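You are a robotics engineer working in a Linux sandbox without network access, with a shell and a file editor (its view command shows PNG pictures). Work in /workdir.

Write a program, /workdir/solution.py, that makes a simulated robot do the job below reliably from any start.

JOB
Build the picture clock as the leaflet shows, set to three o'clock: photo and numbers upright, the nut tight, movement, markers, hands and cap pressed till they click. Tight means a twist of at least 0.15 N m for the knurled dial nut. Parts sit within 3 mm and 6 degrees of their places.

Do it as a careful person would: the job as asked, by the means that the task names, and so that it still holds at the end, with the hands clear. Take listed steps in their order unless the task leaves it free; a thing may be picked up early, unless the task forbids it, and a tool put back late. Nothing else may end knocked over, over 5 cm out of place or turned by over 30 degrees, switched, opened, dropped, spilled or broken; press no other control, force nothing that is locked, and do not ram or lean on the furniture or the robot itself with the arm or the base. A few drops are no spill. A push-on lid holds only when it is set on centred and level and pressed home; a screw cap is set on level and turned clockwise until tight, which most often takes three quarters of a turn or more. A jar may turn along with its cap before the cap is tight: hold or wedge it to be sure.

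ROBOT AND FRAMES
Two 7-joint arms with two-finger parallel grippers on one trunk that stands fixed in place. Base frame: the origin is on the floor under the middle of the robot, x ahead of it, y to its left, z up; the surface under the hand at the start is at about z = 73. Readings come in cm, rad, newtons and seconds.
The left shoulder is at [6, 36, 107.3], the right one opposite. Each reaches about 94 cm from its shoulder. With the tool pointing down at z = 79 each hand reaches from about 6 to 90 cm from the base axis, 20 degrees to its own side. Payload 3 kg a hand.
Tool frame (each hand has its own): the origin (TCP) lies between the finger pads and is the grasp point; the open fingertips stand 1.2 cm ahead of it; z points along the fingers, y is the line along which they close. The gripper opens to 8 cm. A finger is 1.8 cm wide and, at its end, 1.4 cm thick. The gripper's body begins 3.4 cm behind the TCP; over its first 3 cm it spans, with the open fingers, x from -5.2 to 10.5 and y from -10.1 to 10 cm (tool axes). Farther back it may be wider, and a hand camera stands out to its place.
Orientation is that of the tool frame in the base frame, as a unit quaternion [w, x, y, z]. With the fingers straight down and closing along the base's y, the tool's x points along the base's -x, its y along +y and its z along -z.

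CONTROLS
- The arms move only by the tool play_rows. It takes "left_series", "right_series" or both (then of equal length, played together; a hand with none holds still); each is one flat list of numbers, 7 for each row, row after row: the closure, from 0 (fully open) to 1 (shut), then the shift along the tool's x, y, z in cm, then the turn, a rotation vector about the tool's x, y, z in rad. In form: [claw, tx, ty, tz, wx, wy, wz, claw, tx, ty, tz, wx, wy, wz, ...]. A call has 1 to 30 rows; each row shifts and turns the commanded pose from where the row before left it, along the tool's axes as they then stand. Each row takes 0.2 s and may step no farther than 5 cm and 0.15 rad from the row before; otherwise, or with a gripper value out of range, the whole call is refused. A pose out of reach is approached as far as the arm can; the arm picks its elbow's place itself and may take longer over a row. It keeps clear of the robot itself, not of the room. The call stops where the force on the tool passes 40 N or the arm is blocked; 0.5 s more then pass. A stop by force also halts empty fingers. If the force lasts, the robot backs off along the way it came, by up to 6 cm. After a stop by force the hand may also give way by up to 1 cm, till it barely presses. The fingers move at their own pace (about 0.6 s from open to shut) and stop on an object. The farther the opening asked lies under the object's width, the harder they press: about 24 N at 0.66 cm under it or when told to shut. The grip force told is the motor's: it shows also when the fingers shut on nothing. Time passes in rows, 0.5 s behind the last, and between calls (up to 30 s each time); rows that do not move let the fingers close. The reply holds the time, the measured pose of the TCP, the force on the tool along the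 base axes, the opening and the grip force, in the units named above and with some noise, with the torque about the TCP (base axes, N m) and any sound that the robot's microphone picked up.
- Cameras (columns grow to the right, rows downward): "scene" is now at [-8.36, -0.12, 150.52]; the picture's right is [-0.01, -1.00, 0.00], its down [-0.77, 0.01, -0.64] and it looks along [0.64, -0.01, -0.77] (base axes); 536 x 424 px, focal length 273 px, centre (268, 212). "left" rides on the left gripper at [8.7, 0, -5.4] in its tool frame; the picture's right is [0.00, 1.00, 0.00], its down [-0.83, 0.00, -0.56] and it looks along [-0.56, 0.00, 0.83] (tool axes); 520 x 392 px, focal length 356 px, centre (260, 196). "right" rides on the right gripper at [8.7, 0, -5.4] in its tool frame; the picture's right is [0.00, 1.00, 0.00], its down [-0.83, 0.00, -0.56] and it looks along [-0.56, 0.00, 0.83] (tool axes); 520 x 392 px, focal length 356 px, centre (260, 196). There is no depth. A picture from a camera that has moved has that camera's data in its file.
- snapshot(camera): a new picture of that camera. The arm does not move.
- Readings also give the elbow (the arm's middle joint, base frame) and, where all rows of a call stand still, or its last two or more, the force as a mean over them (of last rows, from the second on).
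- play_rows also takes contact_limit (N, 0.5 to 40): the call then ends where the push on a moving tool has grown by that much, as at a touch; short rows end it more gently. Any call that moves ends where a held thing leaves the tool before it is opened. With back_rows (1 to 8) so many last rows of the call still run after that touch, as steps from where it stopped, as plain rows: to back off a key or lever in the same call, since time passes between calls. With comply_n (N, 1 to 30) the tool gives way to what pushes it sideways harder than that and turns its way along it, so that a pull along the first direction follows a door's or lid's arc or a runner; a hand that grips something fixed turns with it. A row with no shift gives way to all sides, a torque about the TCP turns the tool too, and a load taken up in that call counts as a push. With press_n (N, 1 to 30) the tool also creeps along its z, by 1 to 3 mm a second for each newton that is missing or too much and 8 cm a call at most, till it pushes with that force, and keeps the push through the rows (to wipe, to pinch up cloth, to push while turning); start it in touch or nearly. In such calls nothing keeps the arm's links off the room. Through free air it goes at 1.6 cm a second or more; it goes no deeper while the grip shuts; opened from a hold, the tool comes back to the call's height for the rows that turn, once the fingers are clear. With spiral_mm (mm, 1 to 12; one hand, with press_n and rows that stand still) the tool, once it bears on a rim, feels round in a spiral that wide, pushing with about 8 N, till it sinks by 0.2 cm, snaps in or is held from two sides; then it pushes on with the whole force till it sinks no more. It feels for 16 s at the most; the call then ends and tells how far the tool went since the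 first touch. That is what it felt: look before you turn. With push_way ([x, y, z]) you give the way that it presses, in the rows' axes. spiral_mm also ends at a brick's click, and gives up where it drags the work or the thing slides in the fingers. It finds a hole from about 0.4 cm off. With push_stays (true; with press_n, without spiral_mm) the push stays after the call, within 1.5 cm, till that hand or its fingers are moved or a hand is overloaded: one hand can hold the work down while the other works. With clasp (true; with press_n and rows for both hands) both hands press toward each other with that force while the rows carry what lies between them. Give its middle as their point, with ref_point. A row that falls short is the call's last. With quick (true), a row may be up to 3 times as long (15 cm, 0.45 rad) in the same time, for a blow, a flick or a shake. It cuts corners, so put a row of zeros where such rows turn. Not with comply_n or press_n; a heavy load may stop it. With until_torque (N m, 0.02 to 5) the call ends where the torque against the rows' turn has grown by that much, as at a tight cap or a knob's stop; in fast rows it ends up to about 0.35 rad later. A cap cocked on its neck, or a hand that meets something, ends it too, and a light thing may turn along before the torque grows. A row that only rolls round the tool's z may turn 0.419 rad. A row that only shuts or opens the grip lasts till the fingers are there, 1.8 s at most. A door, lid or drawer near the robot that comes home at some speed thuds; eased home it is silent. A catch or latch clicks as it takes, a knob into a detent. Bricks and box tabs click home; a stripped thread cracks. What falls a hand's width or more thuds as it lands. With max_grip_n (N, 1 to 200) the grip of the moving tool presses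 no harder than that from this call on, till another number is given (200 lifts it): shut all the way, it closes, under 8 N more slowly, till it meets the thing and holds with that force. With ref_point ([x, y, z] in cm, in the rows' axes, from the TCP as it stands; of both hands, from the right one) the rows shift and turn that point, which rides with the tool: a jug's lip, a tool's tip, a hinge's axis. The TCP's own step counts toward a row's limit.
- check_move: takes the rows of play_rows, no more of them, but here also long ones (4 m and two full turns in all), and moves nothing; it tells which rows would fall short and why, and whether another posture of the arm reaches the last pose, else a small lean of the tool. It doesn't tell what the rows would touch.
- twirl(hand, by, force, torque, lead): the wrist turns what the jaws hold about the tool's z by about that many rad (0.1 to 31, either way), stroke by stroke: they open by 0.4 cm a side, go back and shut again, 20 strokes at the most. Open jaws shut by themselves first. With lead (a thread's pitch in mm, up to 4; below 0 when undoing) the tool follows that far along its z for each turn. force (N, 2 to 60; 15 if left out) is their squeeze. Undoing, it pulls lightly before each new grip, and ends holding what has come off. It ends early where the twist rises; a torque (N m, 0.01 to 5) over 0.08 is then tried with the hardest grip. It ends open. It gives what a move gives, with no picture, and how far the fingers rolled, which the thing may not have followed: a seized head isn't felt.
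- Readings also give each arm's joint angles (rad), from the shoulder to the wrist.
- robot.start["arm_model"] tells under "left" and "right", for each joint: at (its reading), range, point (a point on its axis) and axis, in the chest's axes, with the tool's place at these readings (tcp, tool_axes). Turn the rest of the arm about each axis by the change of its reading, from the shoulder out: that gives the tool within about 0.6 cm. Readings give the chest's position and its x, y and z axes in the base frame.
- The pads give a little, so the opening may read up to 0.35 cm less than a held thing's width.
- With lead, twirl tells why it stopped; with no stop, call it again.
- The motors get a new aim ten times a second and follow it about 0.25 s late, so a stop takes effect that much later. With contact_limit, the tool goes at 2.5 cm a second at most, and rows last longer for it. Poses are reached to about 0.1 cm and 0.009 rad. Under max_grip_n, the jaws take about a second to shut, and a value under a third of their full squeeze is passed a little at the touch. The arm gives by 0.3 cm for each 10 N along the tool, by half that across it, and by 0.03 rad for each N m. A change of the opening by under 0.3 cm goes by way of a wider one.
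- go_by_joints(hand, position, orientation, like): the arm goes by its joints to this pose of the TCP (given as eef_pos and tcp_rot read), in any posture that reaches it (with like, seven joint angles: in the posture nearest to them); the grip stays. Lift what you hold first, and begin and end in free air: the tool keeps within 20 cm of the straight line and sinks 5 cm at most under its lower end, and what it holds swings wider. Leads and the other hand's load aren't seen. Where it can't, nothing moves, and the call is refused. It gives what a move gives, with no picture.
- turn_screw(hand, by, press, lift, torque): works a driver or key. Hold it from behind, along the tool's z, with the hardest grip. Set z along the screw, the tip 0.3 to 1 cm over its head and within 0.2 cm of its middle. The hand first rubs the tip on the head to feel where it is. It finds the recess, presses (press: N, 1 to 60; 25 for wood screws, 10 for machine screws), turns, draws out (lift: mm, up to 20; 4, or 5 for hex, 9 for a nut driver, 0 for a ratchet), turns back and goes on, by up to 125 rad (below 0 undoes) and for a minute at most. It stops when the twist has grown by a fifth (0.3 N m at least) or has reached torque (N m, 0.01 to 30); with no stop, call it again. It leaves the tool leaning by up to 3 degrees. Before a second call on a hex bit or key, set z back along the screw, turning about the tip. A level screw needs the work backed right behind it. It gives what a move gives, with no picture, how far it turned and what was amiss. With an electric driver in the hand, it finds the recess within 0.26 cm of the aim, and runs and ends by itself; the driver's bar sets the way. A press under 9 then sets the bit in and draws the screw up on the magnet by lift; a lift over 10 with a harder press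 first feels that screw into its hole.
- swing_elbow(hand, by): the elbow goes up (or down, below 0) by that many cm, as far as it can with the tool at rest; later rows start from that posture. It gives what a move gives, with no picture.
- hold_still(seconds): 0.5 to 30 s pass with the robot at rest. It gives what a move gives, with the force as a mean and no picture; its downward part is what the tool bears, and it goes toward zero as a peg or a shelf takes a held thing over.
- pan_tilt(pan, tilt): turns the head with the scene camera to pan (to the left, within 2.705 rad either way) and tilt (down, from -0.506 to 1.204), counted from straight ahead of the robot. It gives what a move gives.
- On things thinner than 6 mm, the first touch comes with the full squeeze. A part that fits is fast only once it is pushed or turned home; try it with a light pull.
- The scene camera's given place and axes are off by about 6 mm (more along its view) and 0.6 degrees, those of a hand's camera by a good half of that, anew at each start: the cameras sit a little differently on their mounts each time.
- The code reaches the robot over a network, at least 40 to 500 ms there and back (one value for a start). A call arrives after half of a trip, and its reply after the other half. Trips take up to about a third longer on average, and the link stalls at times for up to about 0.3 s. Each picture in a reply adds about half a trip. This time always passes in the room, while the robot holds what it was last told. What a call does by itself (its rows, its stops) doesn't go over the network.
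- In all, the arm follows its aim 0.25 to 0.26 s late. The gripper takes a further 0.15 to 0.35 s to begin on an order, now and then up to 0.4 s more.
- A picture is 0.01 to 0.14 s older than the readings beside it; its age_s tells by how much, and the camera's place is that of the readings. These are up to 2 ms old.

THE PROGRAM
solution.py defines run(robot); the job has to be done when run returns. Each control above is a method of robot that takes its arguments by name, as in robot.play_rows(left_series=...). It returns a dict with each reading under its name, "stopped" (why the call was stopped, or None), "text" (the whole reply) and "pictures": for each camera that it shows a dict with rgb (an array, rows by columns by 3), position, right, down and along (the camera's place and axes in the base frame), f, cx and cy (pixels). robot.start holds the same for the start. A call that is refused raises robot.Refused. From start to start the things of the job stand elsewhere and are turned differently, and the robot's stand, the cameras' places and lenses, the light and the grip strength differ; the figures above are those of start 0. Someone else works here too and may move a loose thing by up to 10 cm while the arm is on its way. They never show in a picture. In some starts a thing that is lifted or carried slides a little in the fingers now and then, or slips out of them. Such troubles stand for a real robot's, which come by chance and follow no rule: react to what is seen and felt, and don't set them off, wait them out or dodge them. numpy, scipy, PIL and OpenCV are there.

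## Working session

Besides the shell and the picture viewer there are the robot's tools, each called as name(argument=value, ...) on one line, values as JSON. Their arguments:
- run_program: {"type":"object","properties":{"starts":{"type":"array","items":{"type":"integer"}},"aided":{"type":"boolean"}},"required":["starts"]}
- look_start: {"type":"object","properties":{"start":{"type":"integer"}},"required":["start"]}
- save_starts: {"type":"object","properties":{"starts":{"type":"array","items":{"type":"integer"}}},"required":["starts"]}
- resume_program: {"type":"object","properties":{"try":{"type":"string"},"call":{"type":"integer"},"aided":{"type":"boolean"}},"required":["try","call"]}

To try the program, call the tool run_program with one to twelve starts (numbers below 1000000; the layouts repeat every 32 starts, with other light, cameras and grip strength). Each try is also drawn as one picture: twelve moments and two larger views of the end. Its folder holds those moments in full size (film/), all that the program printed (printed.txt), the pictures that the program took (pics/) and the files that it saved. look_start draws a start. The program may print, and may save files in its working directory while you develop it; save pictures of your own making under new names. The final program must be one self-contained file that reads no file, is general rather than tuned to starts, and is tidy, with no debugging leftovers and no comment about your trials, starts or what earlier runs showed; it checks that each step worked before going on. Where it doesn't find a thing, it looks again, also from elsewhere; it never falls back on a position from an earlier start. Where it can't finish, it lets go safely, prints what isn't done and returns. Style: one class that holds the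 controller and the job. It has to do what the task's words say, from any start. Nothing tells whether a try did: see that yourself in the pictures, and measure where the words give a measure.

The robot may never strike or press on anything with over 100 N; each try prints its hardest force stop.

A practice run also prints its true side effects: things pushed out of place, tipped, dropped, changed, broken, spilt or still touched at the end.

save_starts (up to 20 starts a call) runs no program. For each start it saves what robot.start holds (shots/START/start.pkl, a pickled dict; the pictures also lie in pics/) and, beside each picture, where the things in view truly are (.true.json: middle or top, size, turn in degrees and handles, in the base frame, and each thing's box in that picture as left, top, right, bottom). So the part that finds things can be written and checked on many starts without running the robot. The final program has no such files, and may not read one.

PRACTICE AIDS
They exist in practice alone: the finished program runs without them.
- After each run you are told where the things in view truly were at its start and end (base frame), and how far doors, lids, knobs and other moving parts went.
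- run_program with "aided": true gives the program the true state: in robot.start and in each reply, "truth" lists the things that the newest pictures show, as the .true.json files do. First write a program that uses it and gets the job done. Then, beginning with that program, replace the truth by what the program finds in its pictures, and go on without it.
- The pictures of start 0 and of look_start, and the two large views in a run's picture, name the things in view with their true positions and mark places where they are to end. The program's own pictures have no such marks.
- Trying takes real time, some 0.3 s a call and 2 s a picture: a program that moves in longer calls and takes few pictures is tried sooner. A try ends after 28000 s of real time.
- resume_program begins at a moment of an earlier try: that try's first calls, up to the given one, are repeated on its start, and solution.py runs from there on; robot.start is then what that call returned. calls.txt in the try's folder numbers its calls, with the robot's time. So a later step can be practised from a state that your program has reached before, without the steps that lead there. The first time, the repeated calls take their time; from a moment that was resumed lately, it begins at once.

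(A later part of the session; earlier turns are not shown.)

```bash
cd /workdir; wc -l dev/[a-e]_*.py; sed -n 1,420p dev/e_job.py
```

```text
   258 dev/a_geometry.py
   229 dev/b_vision.py
   455 dev/c_scene.py
   350 dev/d_reach.py
   828 dev/e_job.py
  2120 total


# ---------------------------------------------------------------- the robot at work

SURVEY = [(x, y, yaw, pitch) for x, yaw, pitch, ys in (
    (66, -1.5, 0, (-29,)), (48, -1.5, 0, (-29,)), (58, -0.7, -0.05, (-28, -18, -8, 2)),
    (58, 0.7, -0.05, (-2, -12, -22, -32)), (36, 0, -0.2, (-32, -21, -10, 1))) for y in ys]
NUT_TORQUE = 0.2
CANDLE_SHIFT, DRAG = 3.6, 8.0
GIVE = 0.03  # cm that the arm gives for each newton


class ClockBuilder:
    """Moves the arms, keeps track of the parts and works through the leaflet's steps.

    A step that goes wrong raises RuntimeError; the hand is then freed and the step is tried afresh.
    """

    def __init__(self, robot):
        self.robot, self.reading = robot, robot.start
        self.closure = dict.fromkeys(SIDES, 0.0)
        self.hand = "right"
        self.cameras = {hand: Bag(fault=np.eye(4), wood=None) for hand in SIDES}
        self.case = self.rack = self.leaflet = self.walls = self.obstacles = self.held = None
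        self.steps, self.fitted, self.loose = [], [], []
        self.leads, self.blind_spots, self.failures, self.candle_homes = [], [], [], []
        self.offsets = cycle([(0, 0, 0, 0), (-2, 5, 0, 0), (3, 2, 0, 0)])
        self.mapped = False
        self.clicks = 0

    # -------- arms

    def tool(self, hand=None):
        hand = hand or self.hand
        turn = Rotation.from_quat(np.roll(self.reading[f"{hand}_tcp_rot"], -1)).as_rotvec()
        return rigid(self.reading[f"{hand}_eef_pos"], turn)

    def width(self):
        return self.reading[f"{self.hand}_width"]

    def note(self, reply):
        """Keeps a reply's readings and counts the clicks heard. True if nothing stopped the call."""
        self.reading = reply
        words = re.findall("[a-z]+", reply["text"])
        self.clicks += words.count("snap") - words.count("pop")
        return not reply["stopped"]

    def series(self, hand, poses):
        """The argument of play_rows that leads through the poses."""
        steps = [inverse(first) @ second for first, second in zip(poses, poses[1:])]
        rows = [(self.closure[hand], *step[:3, 3], *turn_between(np.eye(4), step)) for step in steps]
        return {f"{hand}_series": [float(value) for row in rows for value in row]}

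    def play(self, poses, **options):
        """Plays the hand through the poses. True if it got to the last one."""
        for first in range(0, len(poses) - 1, 30):
            done = self.note(self.robot.play_rows(**self.series(self.hand, poses[first:first + 31]), **options))
            if self.held and self.width() < 0.3:
                self.leads += [self.tool()[:3, 3], poses[first][:3, 3]]
                self.held = None
                raise RuntimeError("the part slipped out of the fingers")
            if not done:
                return False
        return True

    def move(self, goals, step=4.0, tolerance=1.0):
        """Moves through free air, coming to rest at each goal."""
        poses = [self.tool()]
        for goal in goals:
            if goal is goals[-1] or np.abs(goal - poses[-1]).max() > 0.01:
                poses += path(self.hand, poses[-1], goal, step) + [goal]
        if not self.play(poses):
            raise RuntimeError(f"the arm was stopped: {self.reading['stopped']}")
        if np.linalg.norm(self.tool()[:3, 3] - goals[-1][:3, 3]) > tolerance:
            raise RuntimeError("the arm fell short")

    def settle(self, goal):
        """Makes up for the arm's friction with a few small corrections."""
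        for _ in range(3):
            if np.abs(goal - self.tool())[:3, 3].max() > 0.04 or angle_between(self.tool(), goal) > 0.005:
                self.move([goal], 1.5)

    def creep(self, goal, limit, step=0.25):
        """Goes slowly toward the goal. False if a touch of limit newtons came first."""
        return self.play(sweep(self.hand, self.tool(), [goal, goal], step), contact_limit=limit)

    def grip(self, width):
        self.closure[self.hand] = 1 - width / 8
        self.play([self.tool()] * 2)

    def rise(self, by):
        self.move([raised(self.tool(), by)], 1.5, np.inf)

    def slack(self):
        """How far the held part can slide along the fingers before it leaves them."""
        return 1.2 - carry(self.held.pose, SHAPES[self.held.part.kind].corners)[:, 2].min()

    def unwind(self):
        """Rolls the hand back if it has turned so far that its pose no longer tells which way round it came."""
        twist = SIDES[self.hand] * (self.reading[f"{self.hand}_joint angles"][6] + np.pi / 4)
        if abs(twist - posture(self.hand, self.tool()[None]).twist[0]) > np.pi:
            self.play([self.tool() @ yawed((0, 0, 0), share * twist) for share in np.linspace(0, 0.4, 10)])

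    def travel(self, goal, opening=None, tolerance=1.0):
        """Takes the hand and its load to the goal, over all that stands between."""
        self.unwind()
        start, room, load = self.tool(), self.room(), finger_points(max(self.width(), opening or 0))
        if self.held:
            points = carry(self.held.pose, SHAPES[self.held.part.kind].points)
            load = np.vstack([load, points, points + self.slack() * UP])
        waypoints = route(self.hand, start, goal, load, room)
        if self.held:
            waypoints = kept_low(self.hand, start, waypoints, load, room)
        if opening:
            self.closure[self.hand] = 1 - opening / 8
        self.move(waypoints, 3.0 if self.held else 4.0, tolerance)

    def swing(self, goal):
        """Goes by the joints to a pose high over the table, which leaves the arm untwisted with its elbow up."""
        for _ in range(3):
            if self.tool()[2, 3] < 96:
                self.travel(READY[self.hand], tolerance=np.inf)
        if self.tool()[2, 3] < TABLE + 16:
            raise RuntimeError("the arm can't rise")
        outward = np.arctan2(36 - SIDES[self.hand] * goal[1, 3], goal[0, 3] - 6)
        orientation = np.roll(Rotation.from_matrix(goal[:3, :3]).as_quat(), 1)
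        reply = self.robot.go_by_joints(hand=self.hand, position=goal[:3, 3].tolist(), orientation=orientation.tolist(),
                                        like=[float(outward), 0, 0, 2.3, 0, 1, 0])
        if not self.note(reply):
            raise RuntimeError(f"the arm was stopped: {self.reading['stopped']}")

    def untwist(self):
        """Gives the arm a good posture again if it is twisted or stretched."""
        joints = self.reading[f"{self.hand}_joint angles"]
        if joints[1] < 0 or abs(joints[2]) > 0.5 or joints[3] < 1.0:
            self.swing(READY[self.hand])

    def use(self, hand):
        """Makes this the working hand; the other one goes out of its way."""
        for self.hand in SIDES:
            if self.hand != hand and gap(self.tool(), PARKED[self.hand]) > 2:
                self.swing(PARKED[self.hand])
        self.hand = hand
        if hand:
            self.untwist()

    def within_reach(self, hand, goals):
        self.use(hand)
        poses = sweep(hand, self.tool(), goals, 100, 1.0)
        return "every row is in reach" in self.robot.check_move(**self.series(hand, poses))["text"]

    # -------- what stands where

    def boards(self):
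        """What parts can lie on."""
        photo = [(SHAPES["photo"], self.case @ step.seat) for step in self.fitted if step.kind == "photo"]
        return [(SHAPES["case"], self.case), (SHAPES["rack"], self.rack)] + photo

    def screens(self):
        """What parts can hide behind."""
        candles = [solid_of(part) for part in self.loose if part.kind == "candle"]
        return self.boards() + [(SHAPES["leaflet"], self.leaflet)] + candles

    def built(self):
        return [(SHAPES[step.kind], self.case @ step.seat) for step in self.fitted]

    def solids(self, *without):
        return (self.boards()[:2] + self.built() + [(SHAPES["hanger"], self.case)]
                + [solid_of(part) for part in self.loose if not any(part is other for other in without)])

    def heights(self, *without):
        return np.maximum(self.obstacles, relief(self.solids(*without)))

    def room(self):
        return widened(self.heights())

    def sockets(self):
        return np.vstack([carry(pose, np.c_[holes, np.zeros(len(holes))])[:, :2] for pose, holes in (
            (self.case, [*TILE_HOLES.values(), *STUD_HOLES]), (self.rack, RACK_ROUND_HOLES + RACK_SQUARE_HOLES))])

    def kinds_left(self):
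        return list(dict.fromkeys(step.kind for step in self.steps[len(self.fitted):]))

    def forget(self, part):
        """Takes the part off the list. The map can't do without a candle, and has to be made anew."""
        self.loose = [other for other in self.loose if other is not part]
        self.mapped &= part.kind != "candle"

    # -------- looking

    def picture(self, hand):
        return dict(self.robot.snapshot(camera=hand)["pictures"][hand], tool=self.tool(hand))

    def look(self):
        return make_view(self.picture(self.hand), self.hand, self.width(), self.cameras[self.hand])

    def look_at(self, point, earlier=(), distance=27, pitches=(-0.4, -0.15, 0.15, 0.45)):
        """A view of the point from the best place within reach, away from the earlier views' places."""
        tools = np.array([viewing_pose(point, yaw, pitch, distance) for yaw in turns(12) for pitch in pitches])
        eyes = (tools @ MOUNT)[:, :3, 3]
        cost = (np.tile([0, 0.2, 0.6, 1.2], 12) + 10 * (tools[:, 0, 3] > 78)
                + [5 * hidden(point[None], eye, self.screens())[0] for eye in eyes]
                + sum(3 * np.exp(-((eyes - view.eye) ** 2).sum(1) / 100) for view in earlier))
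        room, options = self.room(), []
        for hand in SIDES:
            turn = np.abs(posture(hand, tools).yaw - posture(hand, self.tool(hand)[None]).yaw)
            total = cost + effort(hand, tools, 8, room) + 0.15 * turn + 0.5 * (hand != self.hand)
            options += [(total[k], hand, k) for k in np.flatnonzero(np.isfinite(total))]
        for _, hand, k in sorted(options)[:5]:
            if self.within_reach(hand, [tools[k]]):
                self.travel(tools[k], 8)
                return [self.look()]
        return []

    def scan(self):
        """Both hands take pictures of the table from well above it."""
        pictures = {hand: [] for hand in SIDES}
        self.closure = dict.fromkeys(SIDES, 0.0)
        for x, y, yaw, pitch in np.add(SURVEY, next(self.offsets)):
            goals = {"left": camera_at((x, y + 42, 105), yaw, pitch),
                     "right": camera_at((x, y, 105), yaw or min(0, y / 64), pitch)}
            ways = {hand: sweep(hand, self.tool(hand), [goal], 4.5) for hand, goal in goals.items()}
            rows, series = max(map(len, ways.values())) + 1, {}
            for hand, poses in ways.items():
                series.update(self.series(hand, poses + poses[-1:] * (rows - len(poses))))
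            if not self.note(self.robot.play_rows(**series)):
                raise RuntimeError(f"the arms were stopped: {self.reading['stopped']}")
            for hand in SIDES:
                pictures[hand].append(self.picture(hand))
        for hand in SIDES:
            self.cameras[hand].wood = wood_hue(pictures[hand])
        return [make_view(picture, hand, 8, self.cameras[hand]) for hand in SIDES for picture in pictures[hand]]

    def fit_boards(self, views, case, rack, reaches):
        return calibrate(views, [(SHAPES["case face"], case), (SHAPES["rack"], rack)], self.cameras, reaches)

    def find_boards(self, views):
        case = find_board(views, [*TILE_HOLES.values(), *STUD_HOLES], CASE_TOP, QUARTER)
        rack = find_board(views, RACK_ROUND_HOLES + RACK_SQUARE_HOLES, RACK_TOP, np.pi)
        case, rack = self.fit_boards(views, case, rack, (0.8, 0.6, 0.4, 0.25, 0.15, 0.1))
        if agreement(views, SHAPES["case face"], case) < 0.3:
            raise RuntimeError("the case was not found")
        self.case = upright_case(views, case)
        self.rack = max(rack, rack @ yawed((0, 0, 0), np.pi), key=lambda pose: agreement(views, SHAPES["rack"], pose))
        self.steps = leaflet_steps(self.case)

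    def close_views(self, hand, point):
        """Views from all round the point, from as near as the hand works."""
        tools = np.array([tool_pose(point, yaw) for yaw in turns(16)])
        yaws = posture(hand, tools).yaw
        usable = [k for k in np.argsort(yaws) if effort(hand, tools[k], 8, self.room())[0] < 2]
        views = []
        for k in dict.fromkeys([usable[len(usable) * third // 3] for third in range(3) if usable] + usable[-1:]):
            if self.within_reach(hand, [tools[k]]):
                self.travel(tools[k], 8)
                views.append(self.look())
        return views

    def survey(self):
        """Maps the table: the case, the rack, what is in the way, and the loose parts."""
        if self.obstacles is not None:
            self.use(None)
        self.hand, self.mapped = "right", False
        for part in self.loose:
            part.inspected = False
        views = self.scan()
        if not self.fitted:
            self.find_boards(views)
        elif not self.case_at(seek_case(views, self.case, self.built())):
            raise RuntimeError("the case was not found")
        self.leaflet = find_leaflet(views, self.boards())
        self.walls = find_walls(views, self.boards(), self.leaflet)
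        candles = list(find_candles(views, self.boards(), self.walls))
        self.candle_homes = self.candle_homes or [candle.pose[:2, 3] for candle in candles]
        self.loose = [part for part in self.loose if part.kind != "candle"] + candles
        wanted = relief(self.boards()[:1]) == 0 if self.obstacles is None else np.ones(CELLS, bool)
        riddles = self.take_stock(views, wanted)
        self.obstacles = find_obstacles(views, self.boards(), self.loose, self.walls)
        unclear = sorted(riddles + [part for part in self.loose if doubtful(part)], key=lambda part: -part.merit)
        self.blind_spots = apart(map(hub_of, unclear), 6) + blind_spots(views, self.screens(), self.walls)
        if not self.fitted:
            views += self.close_views("left", self.rack[:3, 3] + (RACK_TOP + 4.5) * UP)
            views += self.close_views("right", self.case[:3, 3] + (CASE_TOP + 3.5) * UP)
            self.case, self.rack = self.fit_boards(views, self.case, self.rack, (0.25, 0.15, 0.1, 0.07))
        self.mapped = True

    def take_stock(self, views, wanted, leaners=()):
        """Brings the list of loose parts up to date for the wanted cells. Returns the fits too poor for it."""
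        screens, wanted = self.screens(), wanted & (distance_to(self.walls > 0) > 0.6)
        for part in self.loose:
            if part.kind != "candle" and wanted[map_cells(hub_of(part))]:
                shown = best_views(views, hub_of(part), screens, 4)
                if shown and (doubtful(part) or merit(shown, part.kind, part.pose, screens) < 0.3):
                    self.forget(part)
        on_top = self.built()[2:] if len(self.fitted) > 1 else self.built()
        known = on_top + [(SHAPES["hanger"], self.case)] + [solid_of(part) for part in self.loose]
        parts, riddles = find_parts(views, self.kinds_left(), leaners, relief(self.boards()), screens, self.sockets(),
                                    wanted, known)
        self.loose += parts
        return riddles

    def search(self, place, kind):
        """Looks from two sides for parts around the place, and hardest for those of this kind."""
        point, views = np.r_[place[:2], TABLE + 0.8 + relief(self.boards())[map_cells(place)]], []
        for _ in range(2):
            views += self.look_at(point, views)
        if views:
            self.take_stock(views, away_from(place) < 16, [kind])

    def case_at(self, pose):
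        if pose is not None:
            self.case = pose
        return pose is not None

    def check_case(self, view):
        """Follows the case, which slides easily. If it has gone far, the table has to be mapped anew."""
        blockers = self.built() + ([(SHAPES[self.held.part.kind], view.tool @ self.held.pose)] if self.held else [])
        near = [(shifted(self.case, (x, y, 0)), 0.25) for x, y in [(0, 0), *ring(0.5, count=4)]]
        far = [(self.case @ yawed((x, y, 0), turn), 0.5) for x, y in ring(1.0, count=4) for turn in (-0.12, 0, 0.12)]
        if not any(self.case_at(follow_case([view], guesses, blockers, enough))
                   for guesses, enough in ((near, 0.6), (near + far, 0.4))):
            self.mapped = False
            raise RuntimeError("the case is not where it was")

    def check_hold(self, view):
        """Measures how the part sits in the fingers, where it may have slid, swung or spun. True if that shows."""
        kind, start = self.held.part.kind, view.tool @ self.held.pose
        model, enough = SHAPES[kind], 0.58 if kind in BLADES else 0.35
        pinch = view.tool @ rigid(carry(self.held.pose, np.mean(HANDLING[kind].band) * UP))

        def fit(shifts, swings, spins, spread, doubt):
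            starts = [pinch @ rigid((x, 0, z), (0, swing, 0)) @ inverse(pinch) @ start @ yawed((0, 0, 0), spin)
                      for (x, z), swing, spin in product(shifts, swings, spins)]
            reaches = (0.3, 0.15, 0.1, 0.05) if len(spins) > 1 else (0.15, 0.1, 0.05)
            if kind == "tile":  # between the flat pads it can rock, but not spin
                spread = (*spread[:3], max(spread[3], 0.04), spread[4], 0)
            poses = [refine([view], model, pose, spread, reaches, frame=pinch) for pose in starts]
            return best_pair((agreement([view], model, pose) - doubt, pose) for pose in poses)

        around, free = ((0, 0), (0, 0.35), (-0.35, 0), (0.35, 0)), (0.15, 0.08, 0.25, 0.08, 0.15, 0.15)
        fits = [fit(((0, 0), (-0.2, 0), (0.2, 0)), [0], [0], (0.1, 0.03, 0.03, 0.005, 0.01, 0.04), 0),
                fit(around, [0], [0], (0.15, 0.08, 0.2, 0.06, 0.06, 0.12), 0.08),
                fit(around, (-0.3, 0.3), [0], free, 0.15)]
        spins = np.linspace(-0.7, 0.7, 15) if kind in SPINNING else [0]
        if kind in SPINNING:
            fits.append(fit([(0, 0)], [0], spins, (0.1, 0.03, 0.03, 0.005, 0.01, 0.1), 0.03))
        if max(score for score, _ in fits) < enough + 0.15:
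            fits.append(fit(around[:2], (-0.6, -0.3, 0, 0.3, 0.6), spins, free, 0.1 if kind in BLADES else 0.2))
            fits.append(fit(around, (-1.5, -1.2, -0.9, -0.6, 0.6, 0.9, 1.2, 1.5), [0], free, 0.2))
            fits.append(fit([(0, z) for z in np.arange(0.3, self.slack() + 0.4, 0.4)], [0], [0], free, 0.15))
        log('  fits', *[f'{s:.2f} {dp(self.held.pose, inverse(view.tool) @ p)}' for s, p in fits[:2]], *[f'{s:.2f}' for s, p in fits[2:]])  #DBG
        score, pose = best_pair(fits)
        self.held.sure = score > enough
        if self.held.sure:
            self.held.pose = inverse(view.tool) @ pose
        return self.held.sure

    # -------- choosing a part and a way to move it

    def candidates(self, step):
        """The loose parts that may be the step's part; the likeliest first."""
        def doubt(part):
            unready = (part.number != step.number) + 0.5 * (not upright(part))
            return unready + doubtful(part) - 0.2 * part.layings - part.merit

        parts = [part for part in self.loose if part.kind == step.kind and part.number in (step.number, None)]
        return sorted(parts, key=doubt)

    def in_the_way(self, step):
        """The loose parts that lie on the case where the step's part is to go."""
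        taken = distance_to(relief([(SHAPES[step.kind], self.case @ step.seat)]) > 0) < 1.0
        return [part for part in self.loose if part.kind in self.kinds_left() and relief([solid_of(part)])[taken].any()]

    def moves(self, part, step):
        """Ways to bring the part to its seat, or else nearer to that by putting it down afresh; the best first."""
        heights, seat = self.heights(part), self.case @ step.seat
        room, spots = widened(heights), open_spots(heights)
        seats = [seat @ yawed((0, 0, 0), turn) for turn in turns(24 if part.kind in ROUND else 1)]
        seated = Bag(kind=step.kind, pose=seat)
        afresh = min((cost for hand in SIDES for _, cost in pickups(seated, hand, room, manners(seated)[0])), default=9)
        for manner in manners(part):
            ready = part.kind == step.kind and part.number == step.number and upright(part) and not manner.rough
            release, moves = (manner.opening if manner.rough else HANDLING[part.kind].width) + 0.8, []
            for hand in SIDES:
                holds = pickups(part, hand, room, manner, self.failures)
                direct = [(hold, end, cost) for hold, cost in holds for end in seats
                          if ready and (part.kind not in BLADES or hold[:3, 0] @ BLADES[part.kind] > 0.45)]
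                anew = [(hold, end, cost + more + afresh + 1.2 + 2 * part.layings * ready)
                         for hold, cost in holds[:8 if lean(part.pose) < 0.7 or manner.rough else None]
                         for end, more in layings(part, hold, spots, heading(seat), manner.rough)]
                for options, final in ((direct, True), (anew, False)):
                    moves += [Bag(final=final, **vars(move), **vars(manner))
                              for move in cheapest_moves(hand, options, release, room)]
            yield from sorted(moves, key=lambda move: move.cost)[:24:3]

    def shifts(self, part, manner, ends):
        """Moves that take the part to one of the ends, given as (pose, cost); the best first."""
        room, moves = widened(self.heights(part)), []
        for hand in SIDES:
            holds = pickups(part, hand, room, manner, self.failures)
            options = [(hold, end, cost + more) for hold, cost in holds for end, more in ends]
            moves += [Bag(final=False, **vars(move), **vars(manner))
                      for move in cheapest_moves(hand, options, manner.opening, room, manner.lenient)]
        return sorted(moves, key=lambda move: move.cost)

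    def drags(self, part):
        """Moves that draw the part along the table with one finger, to where a hand can pinch it."""
        heights, ends = self.heights(part), []
        for x, y in ring(DRAG, count=12):
            way = [shifted(part.pose, (share * x, share * y, 0)) for share in (0.25, 0.5, 0.75, 1)]
            if not heights[relief([(SHAPES[part.kind], pose) for pose in way]) > 0].any():
                ends.append((way[-1], access(Bag(kind=part.kind, pose=way[-1]), heights, [])))
        return self.shifts(part, manner_of(8, drags=True), ends)

    def candle_shifts(self, candle, part):
        """Moves that set a candle a little off its place, so that a hand can get at the part beside it."""
        home = min(self.candle_homes, key=lambda place: np.linalg.norm(place - candle.pose[:2, 3]))
        untouched = np.linalg.norm(home - candle.pose[:2, 3]) < 1
        heights, others, ends = self.heights(candle), self.heights(candle, part), []
        for place in ring(CANDLE_SHIFT, *home, count=12):
```

```bash
cd /workdir; sed -n 420,830p dev/e_job.py
```

```text
        for place in ring(CANDLE_SHIFT, *home, count=12):
            end = shifted(candle.pose, np.r_[place - candle.pose[:2, 3], 0])
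            if distance_to(heights > 0)[map_cells(place)] > 1.8:
                cost = access(part, np.maximum(others, relief([(SHAPES["candle"], end)])), self.failures)
                ends.append((end, min(cost, 30 if untouched else np.inf) - 0.2 * gap(end, part.pose)))
        return self.shifts(candle, manners(candle)[0], ends)

    def clearings(self, part, step):
        """For a part that no hand can get at: (neighbour, move) that would make room for one."""
        near = [other for other in self.loose if other is not part and gap(other.pose, part.pose) < 11]
        candles = [other for other in near if other.kind == "candle"]
        for other in near:
            if other.kind != "candle" and access(part, self.heights(part, other), self.failures) < np.inf:
                yield from ((other, move) for move in self.moves(other, step))
        if candles and access(part, self.heights(part, *candles), self.failures) < np.inf:
            yield from sorted(((candle, move) for candle in candles for move in self.candle_shifts(candle, part)),
                              key=lambda option: option[1].cost)

    def options(self, step):
        """(part, move) that would bring the step on, if only by making room; the best first."""
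        blocking, parts = self.in_the_way(step), self.candidates(step)
        for part in blocking[:1] + parts:
            yield from ((part, move) for move in self.moves(part, step))
        for part in blocking + [part for part in parts if not doubtful(part)]:
            yield from self.clearings(part, step)
            yield from ((part, move) for move in self.drags(part))

    def choose(self, step):
        """The best option that the arm can carry out. Looks again, nearby and then all over, while there is none."""
        tried = None
        while True:
            while self.leads:
                known = list(self.loose)
                self.search(self.leads.pop(0), step.kind)
                if any(part.kind == step.kind and not any(part is old for old in known) for part in self.loose):
                    self.leads = []
            stock = [(id(part), part.kind, part.number) for part in self.loose]
            for part, move in self.options(step) if stock != tried else ():
                grasp, end = part.pose @ move.hold, move.end @ move.hold
                if self.within_reach(move.hand, [raised(grasp, 7), grasp, raised(grasp, 7), raised(end, 6), end]):
                    return part, move
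            tried = stock
            alike = [part for part in self.loose if part.kind == LOOK_ALIKES.get(step.kind) and not part.inspected]
            if alike:
                self.make_sure(max(alike, key=lambda part: part.merit))
            elif self.blind_spots:
                self.leads, self.blind_spots = self.blind_spots, []
            elif step.surveys < 2:
                step.surveys, tried = step.surveys + 1, None
                for part in self.candidates(step):
                    self.forget(part)
                self.survey()
            else:
                raise LookupError("its part is not to be found within reach")

    # -------- handling a part

    def recognise(self, part, views):
        """Puts the part's kind, way of lying and number right. It counts as inspected if only the number is new."""
        blockers = self.solids(part)
        spot = spot_at(hub_of(part), KINDS[part.kind].paint, part.width, relief(self.boards()), self.sockets())
        other = None
        if part.kind not in LARGE or part.merit < 0.6:
            other = identify(views, self.kinds_left(), spot, blockers, [part.kind] * doubtful(part))
        same = not other or lies_alike(part, other)
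        if not same:
            margin = 0.01 + 0.05 * part.inspected + 0.1 * np.linalg.norm(hub_of(other) - hub_of(part))
            same = other.merit < merit(views, part.kind, part.pose, blockers) + margin
        if not same:
            part.kind, part.pose, part.merit, part.number = other.kind, other.pose, other.merit, None
        read_face(views, part, blockers)
        part.inspected = same

    def make_sure(self, part):
        """Looks at the part from two sides and at a slant, which tells it from its look-alikes."""
        views = []
        for _ in range(2):
            views += self.look_at(hub_of(part), views, 18, (0.15, 0.05, 0.3, 0.45))
        if views:
            self.recognise(part, views)
        part.inspected = True

    def inspect(self, part, move):
        """Comes down over the part and looks at it twice. True if it is what it seemed and lies as it did."""
        before, number, views, blockers = part.pose, part.number, [], self.solids(part)
        self.travel(short_of(part, part.pose @ move.hold, 7), move.opening)
        for height in (7, 2.6):
            reached = not views or self.creep(short_of(part, part.pose @ move.hold, height), 5, 0.5)
            views.append(self.look())
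            part.pose = track(views, part, blockers)
            part.merit = merit(views[-1:], part.kind, part.pose, blockers)
            if part.merit < 0.28 or not reached:
                self.forget(part)
                self.leads.append(hub_of(part))
                raise RuntimeError("the part is not where it was")
            if angle_between(before, part.pose) > 0.3:
                return False
        self.recognise(part, views)
        return part.inspected and part.number == number and angle_between(before, part.pose) < 0.3

    def pick(self, part, move):
        """Pinches the part and lifts it. False if it turns out to be fast in the case."""
        goal, how = part.pose @ move.hold, HANDLING[part.kind]
        self.settle(short_of(part, goal, 2.6))
        untouched = self.creep(short_of(part, goal, 0.2), 4, 0.3)
        if self.tool()[2, 3] - goal[2, 3] < (0.8 if untouched else 0.25):
            self.settle(goal)
            self.grip(0)
        self.forget(part)
        if not (0.5 < self.width() < move.opening - 0.15 if move.rough else -0.4 < self.width() - how.width < 0.25):
            self.leads.append(hub_of(part))
            if self.width() > 0.3:
                self.grip(move.opening)
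            raise RuntimeError("the fingers did not get the part")
        pose = inverse(self.tool()) @ part.pose
        centred = shifted(pose, (0, -carry(pose, np.mean(how.band) * UP)[1], 0))
        self.held = Bag(part=part, pose=centred, sure=not move.rough, tries=0)
        pull, part.clicked = 25 if part.clicked else 2.5, False
        over_case, lifted = relief(self.boards()[:1])[map_cells(hub_of(part))] > 0, raised(self.tool(), 1.0)
        if over_case and part.kind != "photo" and not any(self.creep(lifted, pull, 0.1) for _ in range(2)):
            self.release()
            return False
        self.rise(2.5)
        return True

    def drag(self, part, move):
        """Sets one finger on the part and draws it along the table."""
        goal, way = part.pose @ move.hold, (move.end - part.pose)[:3, 3]
        self.settle(raised(goal, 1.0))
        self.forget(part)
        self.leads.append(hub_of(part) + way / 2)
        if not self.creep(raised(goal, -0.4), 2, 0.15):
            tool = self.tool()
            self.play([tool] * 4 + path(self.hand, tool, shifted(tool, way), 0.4), **downward(tool, 4))
        self.rise(4)

    def holding_at(self, pose):
        """The tool pose that puts the held part at this pose."""
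        return pose @ inverse(self.held.pose)

    def release(self):
        width, self.held = self.width(), None
        self.grip(width + 0.9)

    def lay(self, end):
        """Puts the held part down on the table in that pose."""
        part = self.held.part
        over = 1.8 + self.slack() + (0 if self.held.sure else SHAPES[part.kind].extent)
        self.travel(self.holding_at(raised(end, over)))
        sure = self.held.sure and self.check_hold(self.look())
        goal = self.holding_at(end)
        if effort(self.hand, raised(goal, 0.3), self.width(), self.room())[0] == np.inf:
            goal = shifted(self.tool(), (0, 0, goal[2, 3] - self.tool()[2, 3]))
        if sure:
            self.settle(raised(goal, 1.0))
        if not self.creep(raised(goal, -0.4), 2, 0.15):
            self.move([raised(self.tool(), max(0, GIVE * (self.reading[f"{self.hand}_contact_force"][2] - 1)))])
        part.pose, part.layings = self.tool() @ self.held.pose, part.layings + 1
        self.release()
        self.rise(5)
        tilt = QUARTER * round(lean(part.pose) / QUARTER) * (part.kind == "nut")
        if sure and abs(lean(part.pose) - tilt) < 0.25:
            yaw = np.arctan2(part.pose[1, 2], part.pose[0, 2]) if tilt else heading(part.pose)
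            part.pose = resting(part.kind, tilt, 0, yaw, hub_of(part), TABLE)
            self.loose.append(part)
        else:
            self.leads.append(hub_of(part))
        self.mapped &= part.layings % 4 != 0

    def press(self, kind):
        """Pushes down, feeling round for the hole. The nut sinks too little to be felt, and is rubbed round once."""
        tool = self.tool()
        push = downward(tool, HANDLING[kind].force)
        if kind == "nut":
            self.play([tool] * 3 + [shifted(tool, (x, y, 0)) for x, y in ring(0.2, count=16)] + [tool], **push)
        else:
            self.play([tool] * 4, spiral_mm=2.5, **push)

    def above_seat(self, step):
        return (self.tool() @ self.held.pose)[2, 3] - (self.case @ step.seat)[2, 3]

    def push_home(self, step):
        """Lowers the held part into its seat, ledge by ledge. True once it has clicked or, with no catch, is down."""
        def home():
            return self.clicks > clicks or self.above_seat(step) < {"nut": 0.75, "photo": 0.3}.get(step.kind, -np.inf)

        def shove():
            if not home() and self.above_seat(step) < 0.35:
                self.creep(raised(self.tool(), -0.3 - 2.5 * GIVE * force), force, 0.08)

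        clicks, force = self.clicks, HANDLING[step.kind].force
        for _ in range(4):
            self.creep(raised(self.tool(), -self.above_seat(step) - 0.4), 3)
            shove()
            before = self.above_seat(step)
            if not home():
                self.press(step.kind)
            shove()
            if home() or not 0.3 < self.above_seat(step) < before - 0.25:
                break
        return home()

    def line_up(self, seat, height):
        """Looks at the held part and the case, and brings the part that high over its seat. Returns the tool's goal."""
        view = self.look()
        if not self.check_hold(view):
            raise RuntimeError("the part has turned over in the fingers")
        self.check_case(view)
        goal = self.holding_at(self.case @ seat)
        if effort(self.hand, raised(goal, 0.3), self.width() + 0.8, self.room(), True)[0] == np.inf:
            raise RuntimeError("the hand can't reach the seat with the part as it is held")
        self.settle(raised(goal, height))
        return goal

    def insert(self, step, end):
        """Takes the held part to its seat and presses it home."""
        entry, seat = HANDLING[step.kind].entry, inverse(self.case) @ end
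        self.travel(self.holding_at(raised(end, entry + 4)))
        self.line_up(seat, entry + 0.7)
        for _ in range(3):
            goal = self.line_up(seat, entry + 0.7)
            if self.push_home(step):
                if step.kind == "nut" and self.above_seat(step) < 0.27:
                    self.held.pose = self.held.pose @ rigid(2 * KINDS["nut"].hub, (np.pi, 0, 0))
                    raise RuntimeError("the nut slides past its thread: it is upside down")
                return self.release()
            self.rise(goal[2, 3] + entry + 0.9 - self.tool()[2, 3])
        raise RuntimeError("the part would not go into its seat")

    def straddle_nut(self, step):
        """Looks where the case is now and sets the open fingers round the nut. Returns the tool's pose there."""
        self.rise(TABLE + 8.5 - self.tool()[2, 3])
        self.check_case(self.look())
        axis, yaws, room = (self.case @ step.seat)[:3, 3] + 1.45 * UP, turns(24), self.room()
        costs = effort(self.hand, [tool_pose(axis + 0.7 * UP, yaw) for yaw in yaws], 3.8, room)
        tool = tool_pose(axis, yaws[np.argmin(sum(np.roll(np.minimum(costs, 50), k) for k in range(-5, 6)))])
        self.travel(raised(tool, 2), 3.8)
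        self.settle(raised(tool, 2))
        if not self.creep(tool, 5, 0.4):
            raise RuntimeError("the fingers did not get round the nut")
        self.settle(tool)
        return tool

    def tighten(self, step):
        """Turns the nut down its thread till it stands up to the twist that counts as tight."""
        for _ in range(4):
            self.straddle_nut(step)
            self.note(self.robot.twirl(hand=self.hand, by=20, force=25, torque=NUT_TORQUE + 0.05, lead=0.2))
            self.grip(3.8)
            tool = self.straddle_nut(step)
            self.grip(0)
            if abs(self.width() - HANDLING["nut"].width) > 0.5:
                self.grip(3.8)
                self.unfit(step)
                raise RuntimeError("the nut is not on its thread")
            self.play([tool @ yawed((0, 0, 0), turn) for turn in np.arange(0, 0.6, 0.04)], until_torque=NUT_TORQUE)
            tight = "torque" in (self.reading["stopped"] or "")
            self.grip(3.8)
            if tight:
                return
        raise RuntimeError("the nut would not tighten")

    def unfit(self, step):
        """Notes that the step's part is not in its seat after all, and has to be looked for there."""
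        self.fitted.remove(step)
        self.leads.append((self.case @ step.seat)[:3, 3])

    def seated_pose(self, step, views):
        """The pose in which the views show the step's part in its seat; None if it is not there, or is raised."""
        seat, model = self.case @ step.seat, SHAPES[step.kind]
        blockers = self.boards()[:1] + [thing for other, thing in zip(self.fitted, self.built()) if other is not step]
        spread = (0.03, 0.03, 0.3, 0.01, 0.01, 0.2 * (step.kind not in ROUND))
        fits = [refine(views, model, seat @ yawed((0, 0, 0), spin), spread, (0.25, 0.15, 0.1, 0.05), blockers, seat)
                for spin in (turns(72) if step.kind in BLADES else [0])]
        score, pose = best_pair((agreement(views, model, fit, blockers), fit) for fit in fits)
        log('  verify', step.name, dp(seat, pose), round(score, 2), true_near(carry(seat, model.middle)))  #DBG
        return pose if score > (0.5 if step.kind in BLADES else 0.25) and abs(pose[2, 3] - seat[2, 3]) < 0.3 else None

    def sits_right(self, step, pose):
        most = 0.06 if step.kind in BLADES else 0.1
        return pose is not None and abs(turn_between(self.case @ step.seat, pose)[2]) < most

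    def verify(self, step):
        """Looks whether the part has stayed in its seat, if need be from two more sides."""
        self.rise(6)
        views = [self.look()]
        self.check_case(views[0])
        if self.sits_right(step, self.seated_pose(step, views)):
            return
        for _ in range(2):
            views += self.look_at((self.case @ step.seat)[:3, 3], views, 20)
        pose = self.seated_pose(step, views[1:])
        if self.sits_right(step, pose):
            return
        self.unfit(step)
        if pose is not None and step.kind in BLADES:
            seat, self.leads = self.case @ step.seat, []
            askew = seat @ yawed((0, 0, 0), turn_between(seat, pose)[2])
            self.loose.append(new_part(step.kind, askew, 1.0, 0.9, clicked=True))
        raise RuntimeError("the part does not sit right")

    # -------- the job

    def bring(self, step):
        """One go at the step's part: it ends seated, or better placed or better known for the next go."""
        part, move = self.choose(step)
        self.failures.append(part.pose @ move.hold)
        wanted = self.inspect(part, move)
        if wanted and move.drags:
            return self.drag(part, move)
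        if wanted and not self.pick(part, move):
            if part.kind == step.kind and gap(part.pose, self.case @ step.seat) < 0.5:
                return self.fitted.append(step)
            raise RuntimeError("the part is fast in the case")
        self.failures.pop()
        if not wanted:
            self.rise(4)
        elif move.final:
            self.insert(step, move.end)
            self.fitted.append(step)
        else:
            self.lay(move.end)

    def attempt(self, step):
        """Carries the step on from where it stands."""
        if not self.mapped:
            self.survey()
        if step in self.fitted:
            self.look_at((self.case @ step.seat)[:3, 3], distance=20)
        else:
            self.bring(step)
        if step in self.fitted:
            if step.kind == "nut":
                self.tighten(step)
            self.verify(step)
            step.done = True

    def free_hand(self):
        """Lifts the hand clear and puts down what it holds."""
        self.rise(max(1.0, TABLE + 11 - self.tool()[2, 3]))
        if self.held:
            self.untwist()
            part, hold, heights = self.held.part, inverse(self.held.pose), self.heights()
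            part.pose, spots = self.tool() @ self.held.pose, open_spots(heights, self.held.tries + 3)[-3:]
            self.held.tries += 1
            ends = layings(part, hold, spots, heading(part.pose), not self.held.sure)
            options = [(hold, end, cost) for end, cost in ends]
            moves = cheapest_moves(self.hand, options, self.width() + 0.8, widened(heights))
            self.lay(moves[0].end if moves else shifted(part.pose, np.r_[spots[0][0], TABLE + 2] - hub_of(part)))

    def persist(self, action, done, setbacks):
        """Repeats the action till done() holds, freeing the hand after each of at most so many setbacks."""
        trouble = False
        for _ in range(3 * setbacks):
            try:
                if trouble or self.held:
                    self.free_hand()
                    trouble = False
                action()
            except (RuntimeError, self.robot.Refused) as error:
                trouble, setbacks = True, setbacks - 1
                print("Setback:", error)
            if done():
                return
            if setbacks < 0:
                break
        raise LookupError("it failed too often")

    def review(self):
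        """Looks over the finished clock from three sides and tells whether all that shows is still in its seat."""
        views, middle = [], self.case[:3, 3] + 4 * UP
        self.persist(lambda: views.extend(self.look_at(middle, views, 24)), lambda: len(views) > 2, 3)
        self.case_at(follow_case(views, [(self.case, 0.25)], self.built(), 0.33))
        groups = [views, *combinations(views, 2)]  # glare can wash a part out of one view
        amiss = [step.name for step in self.steps[3:]
                 if not any(self.sits_right(step, self.seated_pose(step, group)) for group in groups)]
        if amiss:
            print(f"Not seen in its seat at the end: {', '.join(amiss)}.")
        else:
            print("The clock is built and set to three o'clock.")

    def build(self):
        try:
            self.persist(self.survey, lambda: self.mapped, 2)
            for step in self.steps:
                self.persist(lambda: self.attempt(step), lambda: step.done, 12)
            self.review()
        except LookupError as error:
            rest = "the last look" if self.steps else "the whole clock"
            left = [step.name for step in self.steps if not step.done] or [rest]
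            print(f"Gave up on {left[0]}: {error}. Not done: {', '.join(left)}.")
        if self.obstacles is not None:
            self.withdraw()

    def withdraw(self):
        """Leaves both hands empty and clear of the clock."""
        try:
            self.persist(lambda: self.use(None), lambda: self.hand is None, 3)
        except LookupError:
            print("The hands could not be parked.")
            if self.held:
                self.held = None
                self.creep(raised(self.tool(), TABLE + 1.4 - self.tool()[2, 3]), 3)
                self.release()
                self.play(sweep(self.hand, self.tool(), [raised(self.tool(), 8)]))


def run(robot):
    ClockBuilder(robot).build()
```

```bash
cd /workdir; awk '$1>=785' runs/046_start359/log.txt | cut -c1-230 | head -70; echo ------; awk '$1>=605 && $1<=675' runs/046_start356/log.txt | cut -c1-230 | head -60
```

```text
 787   1458     play_rows {'contact_limit': 4} pos [80.1, -36.11, 74.62] F [-1.1, -0.6, 0.1] w 2.78 
 792   1464   picked w True 1.48 bend [0.85] [0.284, 1.07, -0.403, 1.264, 0.45, 0.897, -0.204]
 794   1469   fits 0.72 d[-0.06 -0.03  0.02] r[-0.01 -0.06  0.47] 0.64 d[-0.07 -0.04  0.03] r[ 0.55 -0.64 -0.34] 0.55
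 794   1469   hold d[-0.06 -0.03  0.02] r[-0.01 -0.06  0.47] agr 0.65->0.72 mid [ 68.99 -15.91  84.18] [68.99 -15.91 83.63 h27.5 l0.3] 
 794   1469   case [68.93 -16.12 73.00 h-92.1 l0.0] d[-0.02  0.01  0.  ] r agr 0.77
 798   1473   fits 0.73 d[ 0.   -0.01 -0.03] r[ 0.02  0.   -0.23] 0.66 d[ 0.04 -0.02 -0.06] r[ 1.1  -0.14 -0.22] 0.54
 798   1473   hold d[ 0.   -0.01 -0.03] r[ 0.02  0.   -0.23] agr 0.61->0.73 mid [ 68.9  -16.16  81.13] [68.90 -16.16 80.58 h28.2 l0.2] 
 798   1473   case [69.01 -16.11 73.00 h-92.0 l0.0] d[0.08 0.01 0.  ] r[0. agr 0.81
 802   1480     play_rows {'contact_limit': 3} pos [68.99, -16.12, 81.05] F [-0.2, -0.3, 0.1] w 1.48 stopped in row 6 (right hand): the force on the tool changed by as much as was asked; the commanded pose now l
 803   1497     play_rows {'spiral_mm': 2.5, 'press_n': 12} pos [68.73, -15.81, 80.53] F [-2.3, -5.2, 10.6] w 1.48 
 804   1500     play_rows {'contact_limit': 12} pos [68.76, -15.82, 80.63] F [-2.1, -3.0, 2.9] w 1.48 stopped in row 9 (right hand): the force on the tool changed by as much as was asked; the commanded pose now l
 804   1500   home False [-0.24 -0.24 6.28 h120.3 l0.3] seat [0.00 0.00 6.30 h0.0 l0.0]
 806   1501   fits 0.75 d[-0.1  -0.01 -0.02] r[ 0.01 -0.06 -0.  ] 0.67 d[-0.01 -0.04 -0.09] r[ 1.02 -0.17 -0.42] 0.59
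 806   1501   hold d[-0.1  -0.01 -0.02] r[ 0.01 -0.06 -0.  ] agr 0.29->0.75 mid [ 68.77 -15.62  81.05] [68.77 -15.62 80.50 h28.4 l0.1] 
 806   1501   case [68.75 -15.95 73.00 h-92.2 l0.0] d[-0.26  0.16  0.  ] r agr 0.80
 810   1507     play_rows {'contact_limit': 3} pos [68.73, -15.91, 80.91] F [1.1, 0.8, 0.5] w 1.48 stopped in row 6 (right hand): the force on the tool changed by as much as was asked; the commanded pose now l
 811   1511     play_rows {'contact_limit': 12} pos [68.74, -15.92, 80.54] F [0.4, -0.2, 0.5] w 1.48 stopped in row 14 (right hand): the force on the tool changed by as much as was asked; the commanded pose now 
 812   1528     play_rows {'spiral_mm': 2.5, 'press_n': 12} pos [68.75, -16.17, 80.54] F [5.4, -3.8, 7.8] w 1.48 
 813   1531     play_rows {'contact_limit': 12} pos [68.76, -16.14, 80.65] F [0.8, -1.1, 3.1] w 1.48 stopped in row 9 (right hand): the force on the tool changed by as much as was asked; the commanded pose now l
 813   1531   home False [0.18 0.15 6.32 h119.8 l0.7] seat [0.00 0.00 6.30 h0.0 l0.0]
 815   1532   fits 0.73 d[ 0.    0.   -0.01] r[ 0.   -0.11  0.02] 0.66 d[ 0.05 -0.01 -0.06] r[ 0.39 -0.77 -0.21] 0.56
 815   1532   hold d[ 0.    0.   -0.01] r[ 0.   -0.11  0.02] agr 0.70->0.73 mid [ 68.87 -16.09  81.09] [68.88 -16.09 80.54 h27.5 l0.9] 
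 815   1532   case [68.79 -16.28 73.00 h-92.1 l0.0] d[ 0.05 -0.33  0.  ] r agr 0.83
 819   1538     play_rows {'contact_limit': 3} pos [68.79, -16.23, 80.88] F [1.2, 1.8, -1.1] w 1.48 stopped in row 7 (right hand): the force on the tool changed by as much as was asked; the commanded pose now l
 820   1542     play_rows {'contact_limit': 12} pos [68.78, -16.25, 80.53] F [-0.1, 3.7, -1.0] w 1.48 stopped in row 14 (right hand): the force on the tool changed by as much as was asked; the commanded pose now 
 821   1559     play_rows {'spiral_mm': 2.5, 'press_n': 12} pos [68.86, -15.95, 80.54] F [-4.8, 6.6, 8.2] w 1.49 
 822   1562     play_rows {'contact_limit': 12} pos [68.87, -15.93, 80.62] F [-2.2, 0.2, 3.5] w 1.48 stopped in row 11 (right hand): the force on the tool changed by as much as was asked; the commanded pose now 
 822   1562   home False [-0.37 0.17 6.30 h120.3 l0.3] seat [0.00 0.00 6.30 h0.0 l0.0]
 823   1563 !! Setback: the part would not go into its seat
 823   1563 FREE
 824   1565   lay [44.00 0.00 73.01 h28.2 l0.0]
 826   1570   fits 0.74 d[ 0.02  0.02 -0.04] r[0.01 0.02 0.37] 0.69 d[ 0.07  0.02 -0.08] r[ 0.13 -0.3  -0.05] 0.62
 826   1570   hold d[ 0.02  0.02 -0.04] r[0.01 0.02 0.37] agr 0.65->0.74 mid [43.84 -0.07 76.47] [43.84 -0.07 75.92 h27.8 l0.1] 
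 830   1577     play_rows {'contact_limit': 2} pos [43.92, -0.09, 74.24] F [0.6, -0.5, 1.1] w 1.48 stopped in row 10 (right hand): the force on the tool changed by as much as was asked; the commanded pose now 
 833   1581 STEP cap real 1850 cpu 74
 834   1581   choose cap[44.01 -0.07 73.00 h28.4 l0.0] m0.72 right    final cost 0.0 open 2.8 [44.01 -0.07 74.38 y43 p-0] -> [68.79 -16.28 80.68 y43 p-0]
 837   1587     play_rows {'contact_limit': 5} pos [43.88, -0.06, 77.06] F [0.5, -0.5, -0.2] w 2.82 
 838   1587   inspect True cap[43.87 -0.14 73.00 h28.4 l0.0] m0.75 d[-0.14 -0.07  0.  ] r[0. 0. 0.] 
 840   1592     play_rows {'contact_limit': 4} pos [43.88, -0.2, 74.76] F [0.1, -0.4, 0.2] w 2.82 
 843   1596   picked w True 1.52 bend [0.34] [0.89, 0.51, -0.11, 2.29, 0.147, 0.344, -0.099]
 845   1601   fits 0.78 d[-0.03 -0.    0.03] r[0.01 0.03 0.03] 0.71 d[-0.07 -0.01  0.06] r[ 0.44  0.06 -0.03] 0.50
 845   1601   hold d[-0.03 -0.    0.03] r[0.01 0.03 0.03] agr 0.72->0.78 mid [ 69.01 -16.25  84.01] [69.01 -16.25 83.46 h27.9 l0.1] 
 845   1601   case [68.74 -15.97 73.00 h-92.1 l0.0] d[-0.06  0.3   0.  ] r agr 0.87
 849   1605   fits 0.74 d[ 0.02 -0.02 -0.02] r[ 0.01  0.1  -0.53] 0.67 d[ 0.01 -0.05 -0.02] r[ 1.27  0.01 -0.36] 0.55
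 849   1605   hold d[ 0.02 -0.02 -0.02] r[ 0.01  0.1  -0.53] agr 0.69->0.74 mid [ 68.67 -16.03  81.02] [68.67 -16.03 80.47 h28.5 l0.1] 
 849   1605   case [68.76 -15.99 73.00 h-92.1 l0.0] d[ 0.02 -0.01  0.  ] r agr 0.90
 853   1612     play_rows {'contact_limit': 3} pos [68.74, -16.0, 80.79] F [-0.5, 0.2, 0.8] w 1.52 stopped in row 7 (right hand): the force on the tool changed by as much as was asked; the commanded pose now l
 854   1615     play_rows {'contact_limit': 12} pos [68.74, -15.95, 80.64] F [0.4, 0.5, -0.1] w 1.53 stopped in row 12 (right hand): the force on the tool changed by as much as was asked; the commanded pose now  heard: snap
 854   1615   home True [-0.03 0.02 6.28 h119.5 l0.1] seat [0.00 0.00 6.30 h0.0 l0.0]
 857   1619   case [68.74 -16.00 73.00 h-92.1 l0.0] d[-0.02 -0.01  0.  ] r agr 0.91
 857   1619   verify cap d[ 0.02 -0.01  0.  ] r[ 0.01  0.06 -0.  ] 0.74 
 866   1633   verify tile 9 d[-0.    0.    0.01] r[-0.39 -0.1   0.56] 0.68 
 866   1633   verify tile 6 d[0.   0.   0.03] r[ 0.    0.26 -0.14] 0.78 
 866   1633   verify tile 3 d[-0.01 -0.    0.02] r[-0.13 -0.05 -0.5 ] 0.68 
 866   1633   verify tile 12 d[-0. -0. -0.] r[ 0.16 -0.03  0.37] 0.67 
 866   1633   verify stud 1 d[ 0.   -0.    0.07] r[ 0.04 -0.01 -0.  ] 0.76 
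 866   1633   verify stud 2 d[-0.01  0.01  0.02] r[-0.07  0.05  0.  ] 0.54 
 866   1633   verify stud 3 d[ 0.   -0.    0.07] r[ 0.04 -0.06 -0.  ] 0.73 
 866   1633   verify stud 4 d[-0.01  0.01 -0.02] r[-0.04 -0.04 -0.  ] 0.56 
 866   1633   verify stud 5 d[ 0.   -0.    0.05] r[0.04 0.01 0.  ] 0.72 
 866   1633   verify stud 6 d[ 0.   -0.    0.06] r[ 0.07  0.03 -0.  ] 0.77 
 866   1633   verify stud 7 d[ 0.   -0.    0.04] r[ 0.01  0.04 -0.  ] 0.75 
 866   1633   verify stud 8 d[ 0.   -0.01  0.06] r[ 0.07  0.01 -0.  ] 0.76 
 866   1633   verify hour hand d[-0.    0.01 -0.  ] r[-0.06  0.03  0.21] 0.59 
 866   1633   verify minute hand d[ 0.   -0.    0.03] r[ 0.01  0.15 -0.05] 0.61 
 866   1633   verify cap d[ 0.01 -0.    0.03] r[ 0.05 -0.05 -0.  ] 0.66 
 866   1633 !! The clock is built and set to three o'clock.
 871   1646 END 263 MB real 1920 cpu 80
------
 607   1009     play_rows {'contact_limit': 5} pos [63.34, -43.68, 77.07] F [0.4, -0.5, 0.5] w 2.98 
 608   1009   inspect True hour[63.23 -43.59 73.00 h-30.6 l0.0] m0.80 d[0.02 0.03 0.  ] r[0.   0.   0.05] 
 610   1013     play_rows {'contact_limit': 4} pos [63.32, -43.56, 74.63] F [0.3, 0.5, -0.1] w 2.98 
 615   1018   picked w True 1.73 bend [0.46] [-0.246, 0.611, 0.105, 2.077, -0.138, 0.463, -2.644]
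 617   1023   fits 0.79 d[-0.05 -0.02  0.02] r[-0.01  0.55 -0.55] 0.74 d[-0.09 -0.03  0.05] r[-0.57  0.61 -0.33] 0.52 0.77
 617   1023   hold d[-0.05 -0.02  0.02] r[-0.01  0.55 -0.55] agr 0.66->0.79 mid [62.89 -4.59 84.29] [62.86 -2.94 83.88 h-88.7 l0.4] 
 617   1023   case [62.81 -2.91 73.00 h-89.1 l0.0] d[-0.08  0.14  0.  ] r agr 0.80
 620   1026   fits 0.79 d[-0.1   0.02  0.03] r[0.02 0.4  0.13] 0.73 d[-0.14  0.02  0.06] r[0.55 1.23 0.28] 0.41 0.75
 620   1026   hold d[-0.1   0.02  0.03] r[0.02 0.4  0.13] agr 0.67->0.79 mid [62.79 -4.44 80.89] [62.78 -2.79 80.48 h-89.3 l0.4] 
 620   1026   case [62.79 -2.94 73.00 h-89.1 l0.0] d[-0.03 -0.02  0.  ] r agr 0.89
 623   1031     play_rows {'contact_limit': 3} pos [62.82, -2.96, 79.78] F [0.2, -0.6, -0.5] w 1.71 stopped in row 11 (right hand): the force on the tool changed by as much as was asked; the commanded pose now 
 624   1033     play_rows {'spiral_mm': 2.5, 'press_n': 12} pos [62.77, -2.98, 78.97] F [-0.1, 0.0, 0.6] w 1.71 stopped in row 3 (right hand): it sank and bears again, or is held from two sides; the commanded pose is now t heard: 
 624   1033   home True [-0.10 -0.02 4.56 h0.0 l0.4] seat [0.00 0.00 4.60 h0.0 l0.0]
 627   1036   case [62.81 -2.96 73.00 h-89.1 l0.0] d[ 0.02 -0.03  0.  ] r agr 0.72
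 627   1036   verify hour hand d[-0.01  0.01 -0.08] r[-0.12 -0.09 12.75] 0.74 
 636   1052   verify hour hand d[ 0.03 -0.03 -0.04] r[ 0.2   0.14 12.56] 0.66 
 636   1052 !! Setback: the part does not sit right
 636   1052 FREE
 637   1054 STEP hour hand real 1233 cpu 59
 641   1063   choose hour[62.81 -2.96 77.60 h-76.5 l0.0] m1.00 right    final cost 0.3 open 3.0 [62.81 -2.96 79.00 y149 p-0] -> [62.81 -2.96 79.00 y136 p-0]
 644   1071     play_rows {'contact_limit': 5} pos [62.73, -2.99, 81.71] F [-0.2, -0.2, -0.5] w 2.99 
 645   1071   inspect True hour[62.81 -2.97 77.60 h-76.5 l0.0] m0.59 d[-0.01 -0.01  0.  ] r[ 0.    0.   -0.05] 
 649   1076     play_rows {'contact_limit': 4} pos [62.78, -2.99, 79.24] F [0.6, -0.1, 1.0] w 2.99 
 654   1083     play_rows {'contact_limit': 25} pos [62.84, -3.01, 79.94] F [-0.6, -0.6, 0.1] w 1.69  heard: pop
 655   1084   picked w True 1.69 bend [0.71] [0.246, 0.688, 0.305, 1.773, -0.298, 0.728, -1.885]
 657   1086   fits 0.78 d[-0.05 -0.02  0.03] r[-0.06  0.08  0.27] 0.72 d[-0.13  0.    0.09] r[-1.12 -1.16  0.11] 0.41 0.75
 657   1086   hold d[-0.05 -0.02  0.03] r[-0.06  0.08  0.27] agr 0.68->0.78 mid [62.8  -4.56 84.03] [62.78 -2.91 83.63 h-89.3 l0.2] 
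 657   1086   case [62.79 -3.00 73.00 h-89.1 l0.0] d[-0.02 -0.04  0.  ] r agr 0.87
 661   1090   fits 0.81 d[-0.   -0.01  0.01] r[-0.06 -0.01  0.14] 0.74 d[-0.08  0.    0.06] r[-0.89 -1.27  0.16] 0.49 0.76
 661   1090   hold d[-0.   -0.01  0.01] r[-0.06 -0.01  0.14] agr 0.79->0.81 mid [62.84 -4.74 80.91] [62.81 -3.08 80.51 h-89.1 l0.3] 
 661   1090   case [62.79 -2.99 73.00 h-89.0 l0.0] d[-0.    0.01  0.  ] r agr 0.82
 665   1096     play_rows {'contact_limit': 3} pos [62.92, -3.14, 79.86] F [-0.6, 0.3, 0.4] w 1.69 stopped in row 11 (right hand): the force on the tool changed by as much as was asked; the commanded pose now 
 666   1099     play_rows {'spiral_mm': 2.5, 'press_n': 12} pos [62.85, -3.07, 79.01] F [0.8, 0.1, 0.8] w 1.69 stopped in row 3 (right hand): it sank and bears again, or is held from two sides; the commanded pose is now t heard: s
 666   1099   home True [-0.00 0.01 4.56 h-0.1 l0.2] seat [0.00 0.00 4.60 h0.0 l0.0]
 669   1102   case [62.82 -2.99 73.00 h-89.0 l0.0] d[0.02 0.   0.  ] r[ 0 agr 0.87
 669   1102   verify hour hand d[-0.    0.02 -0.07] r[-0.04  0.06 -0.52] 0.69 
 669   1102 STEP minute hand real 1285 cpu 61
 670   1102   choose minute[87.48 -25.91 73.00 h-173.1 l0.0] m0.62 right    final cost 3.2 open 3.0 [87.48 -25.91 74.68 y67 p-29] -> [62.82 -2.99 80.18 y151 p-29]
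 673   1113     play_rows {'contact_limit': 5} pos [87.18, -26.04, 77.33] F [-1.0, -0.1, 0.8] w 3.0 
 674   1113   inspect True minute[87.35 -25.93 73.00 h-172.2 l0.0] m0.86 d[-0.13 -0.02  0.  ] r[0.   0.   0.94] 
```

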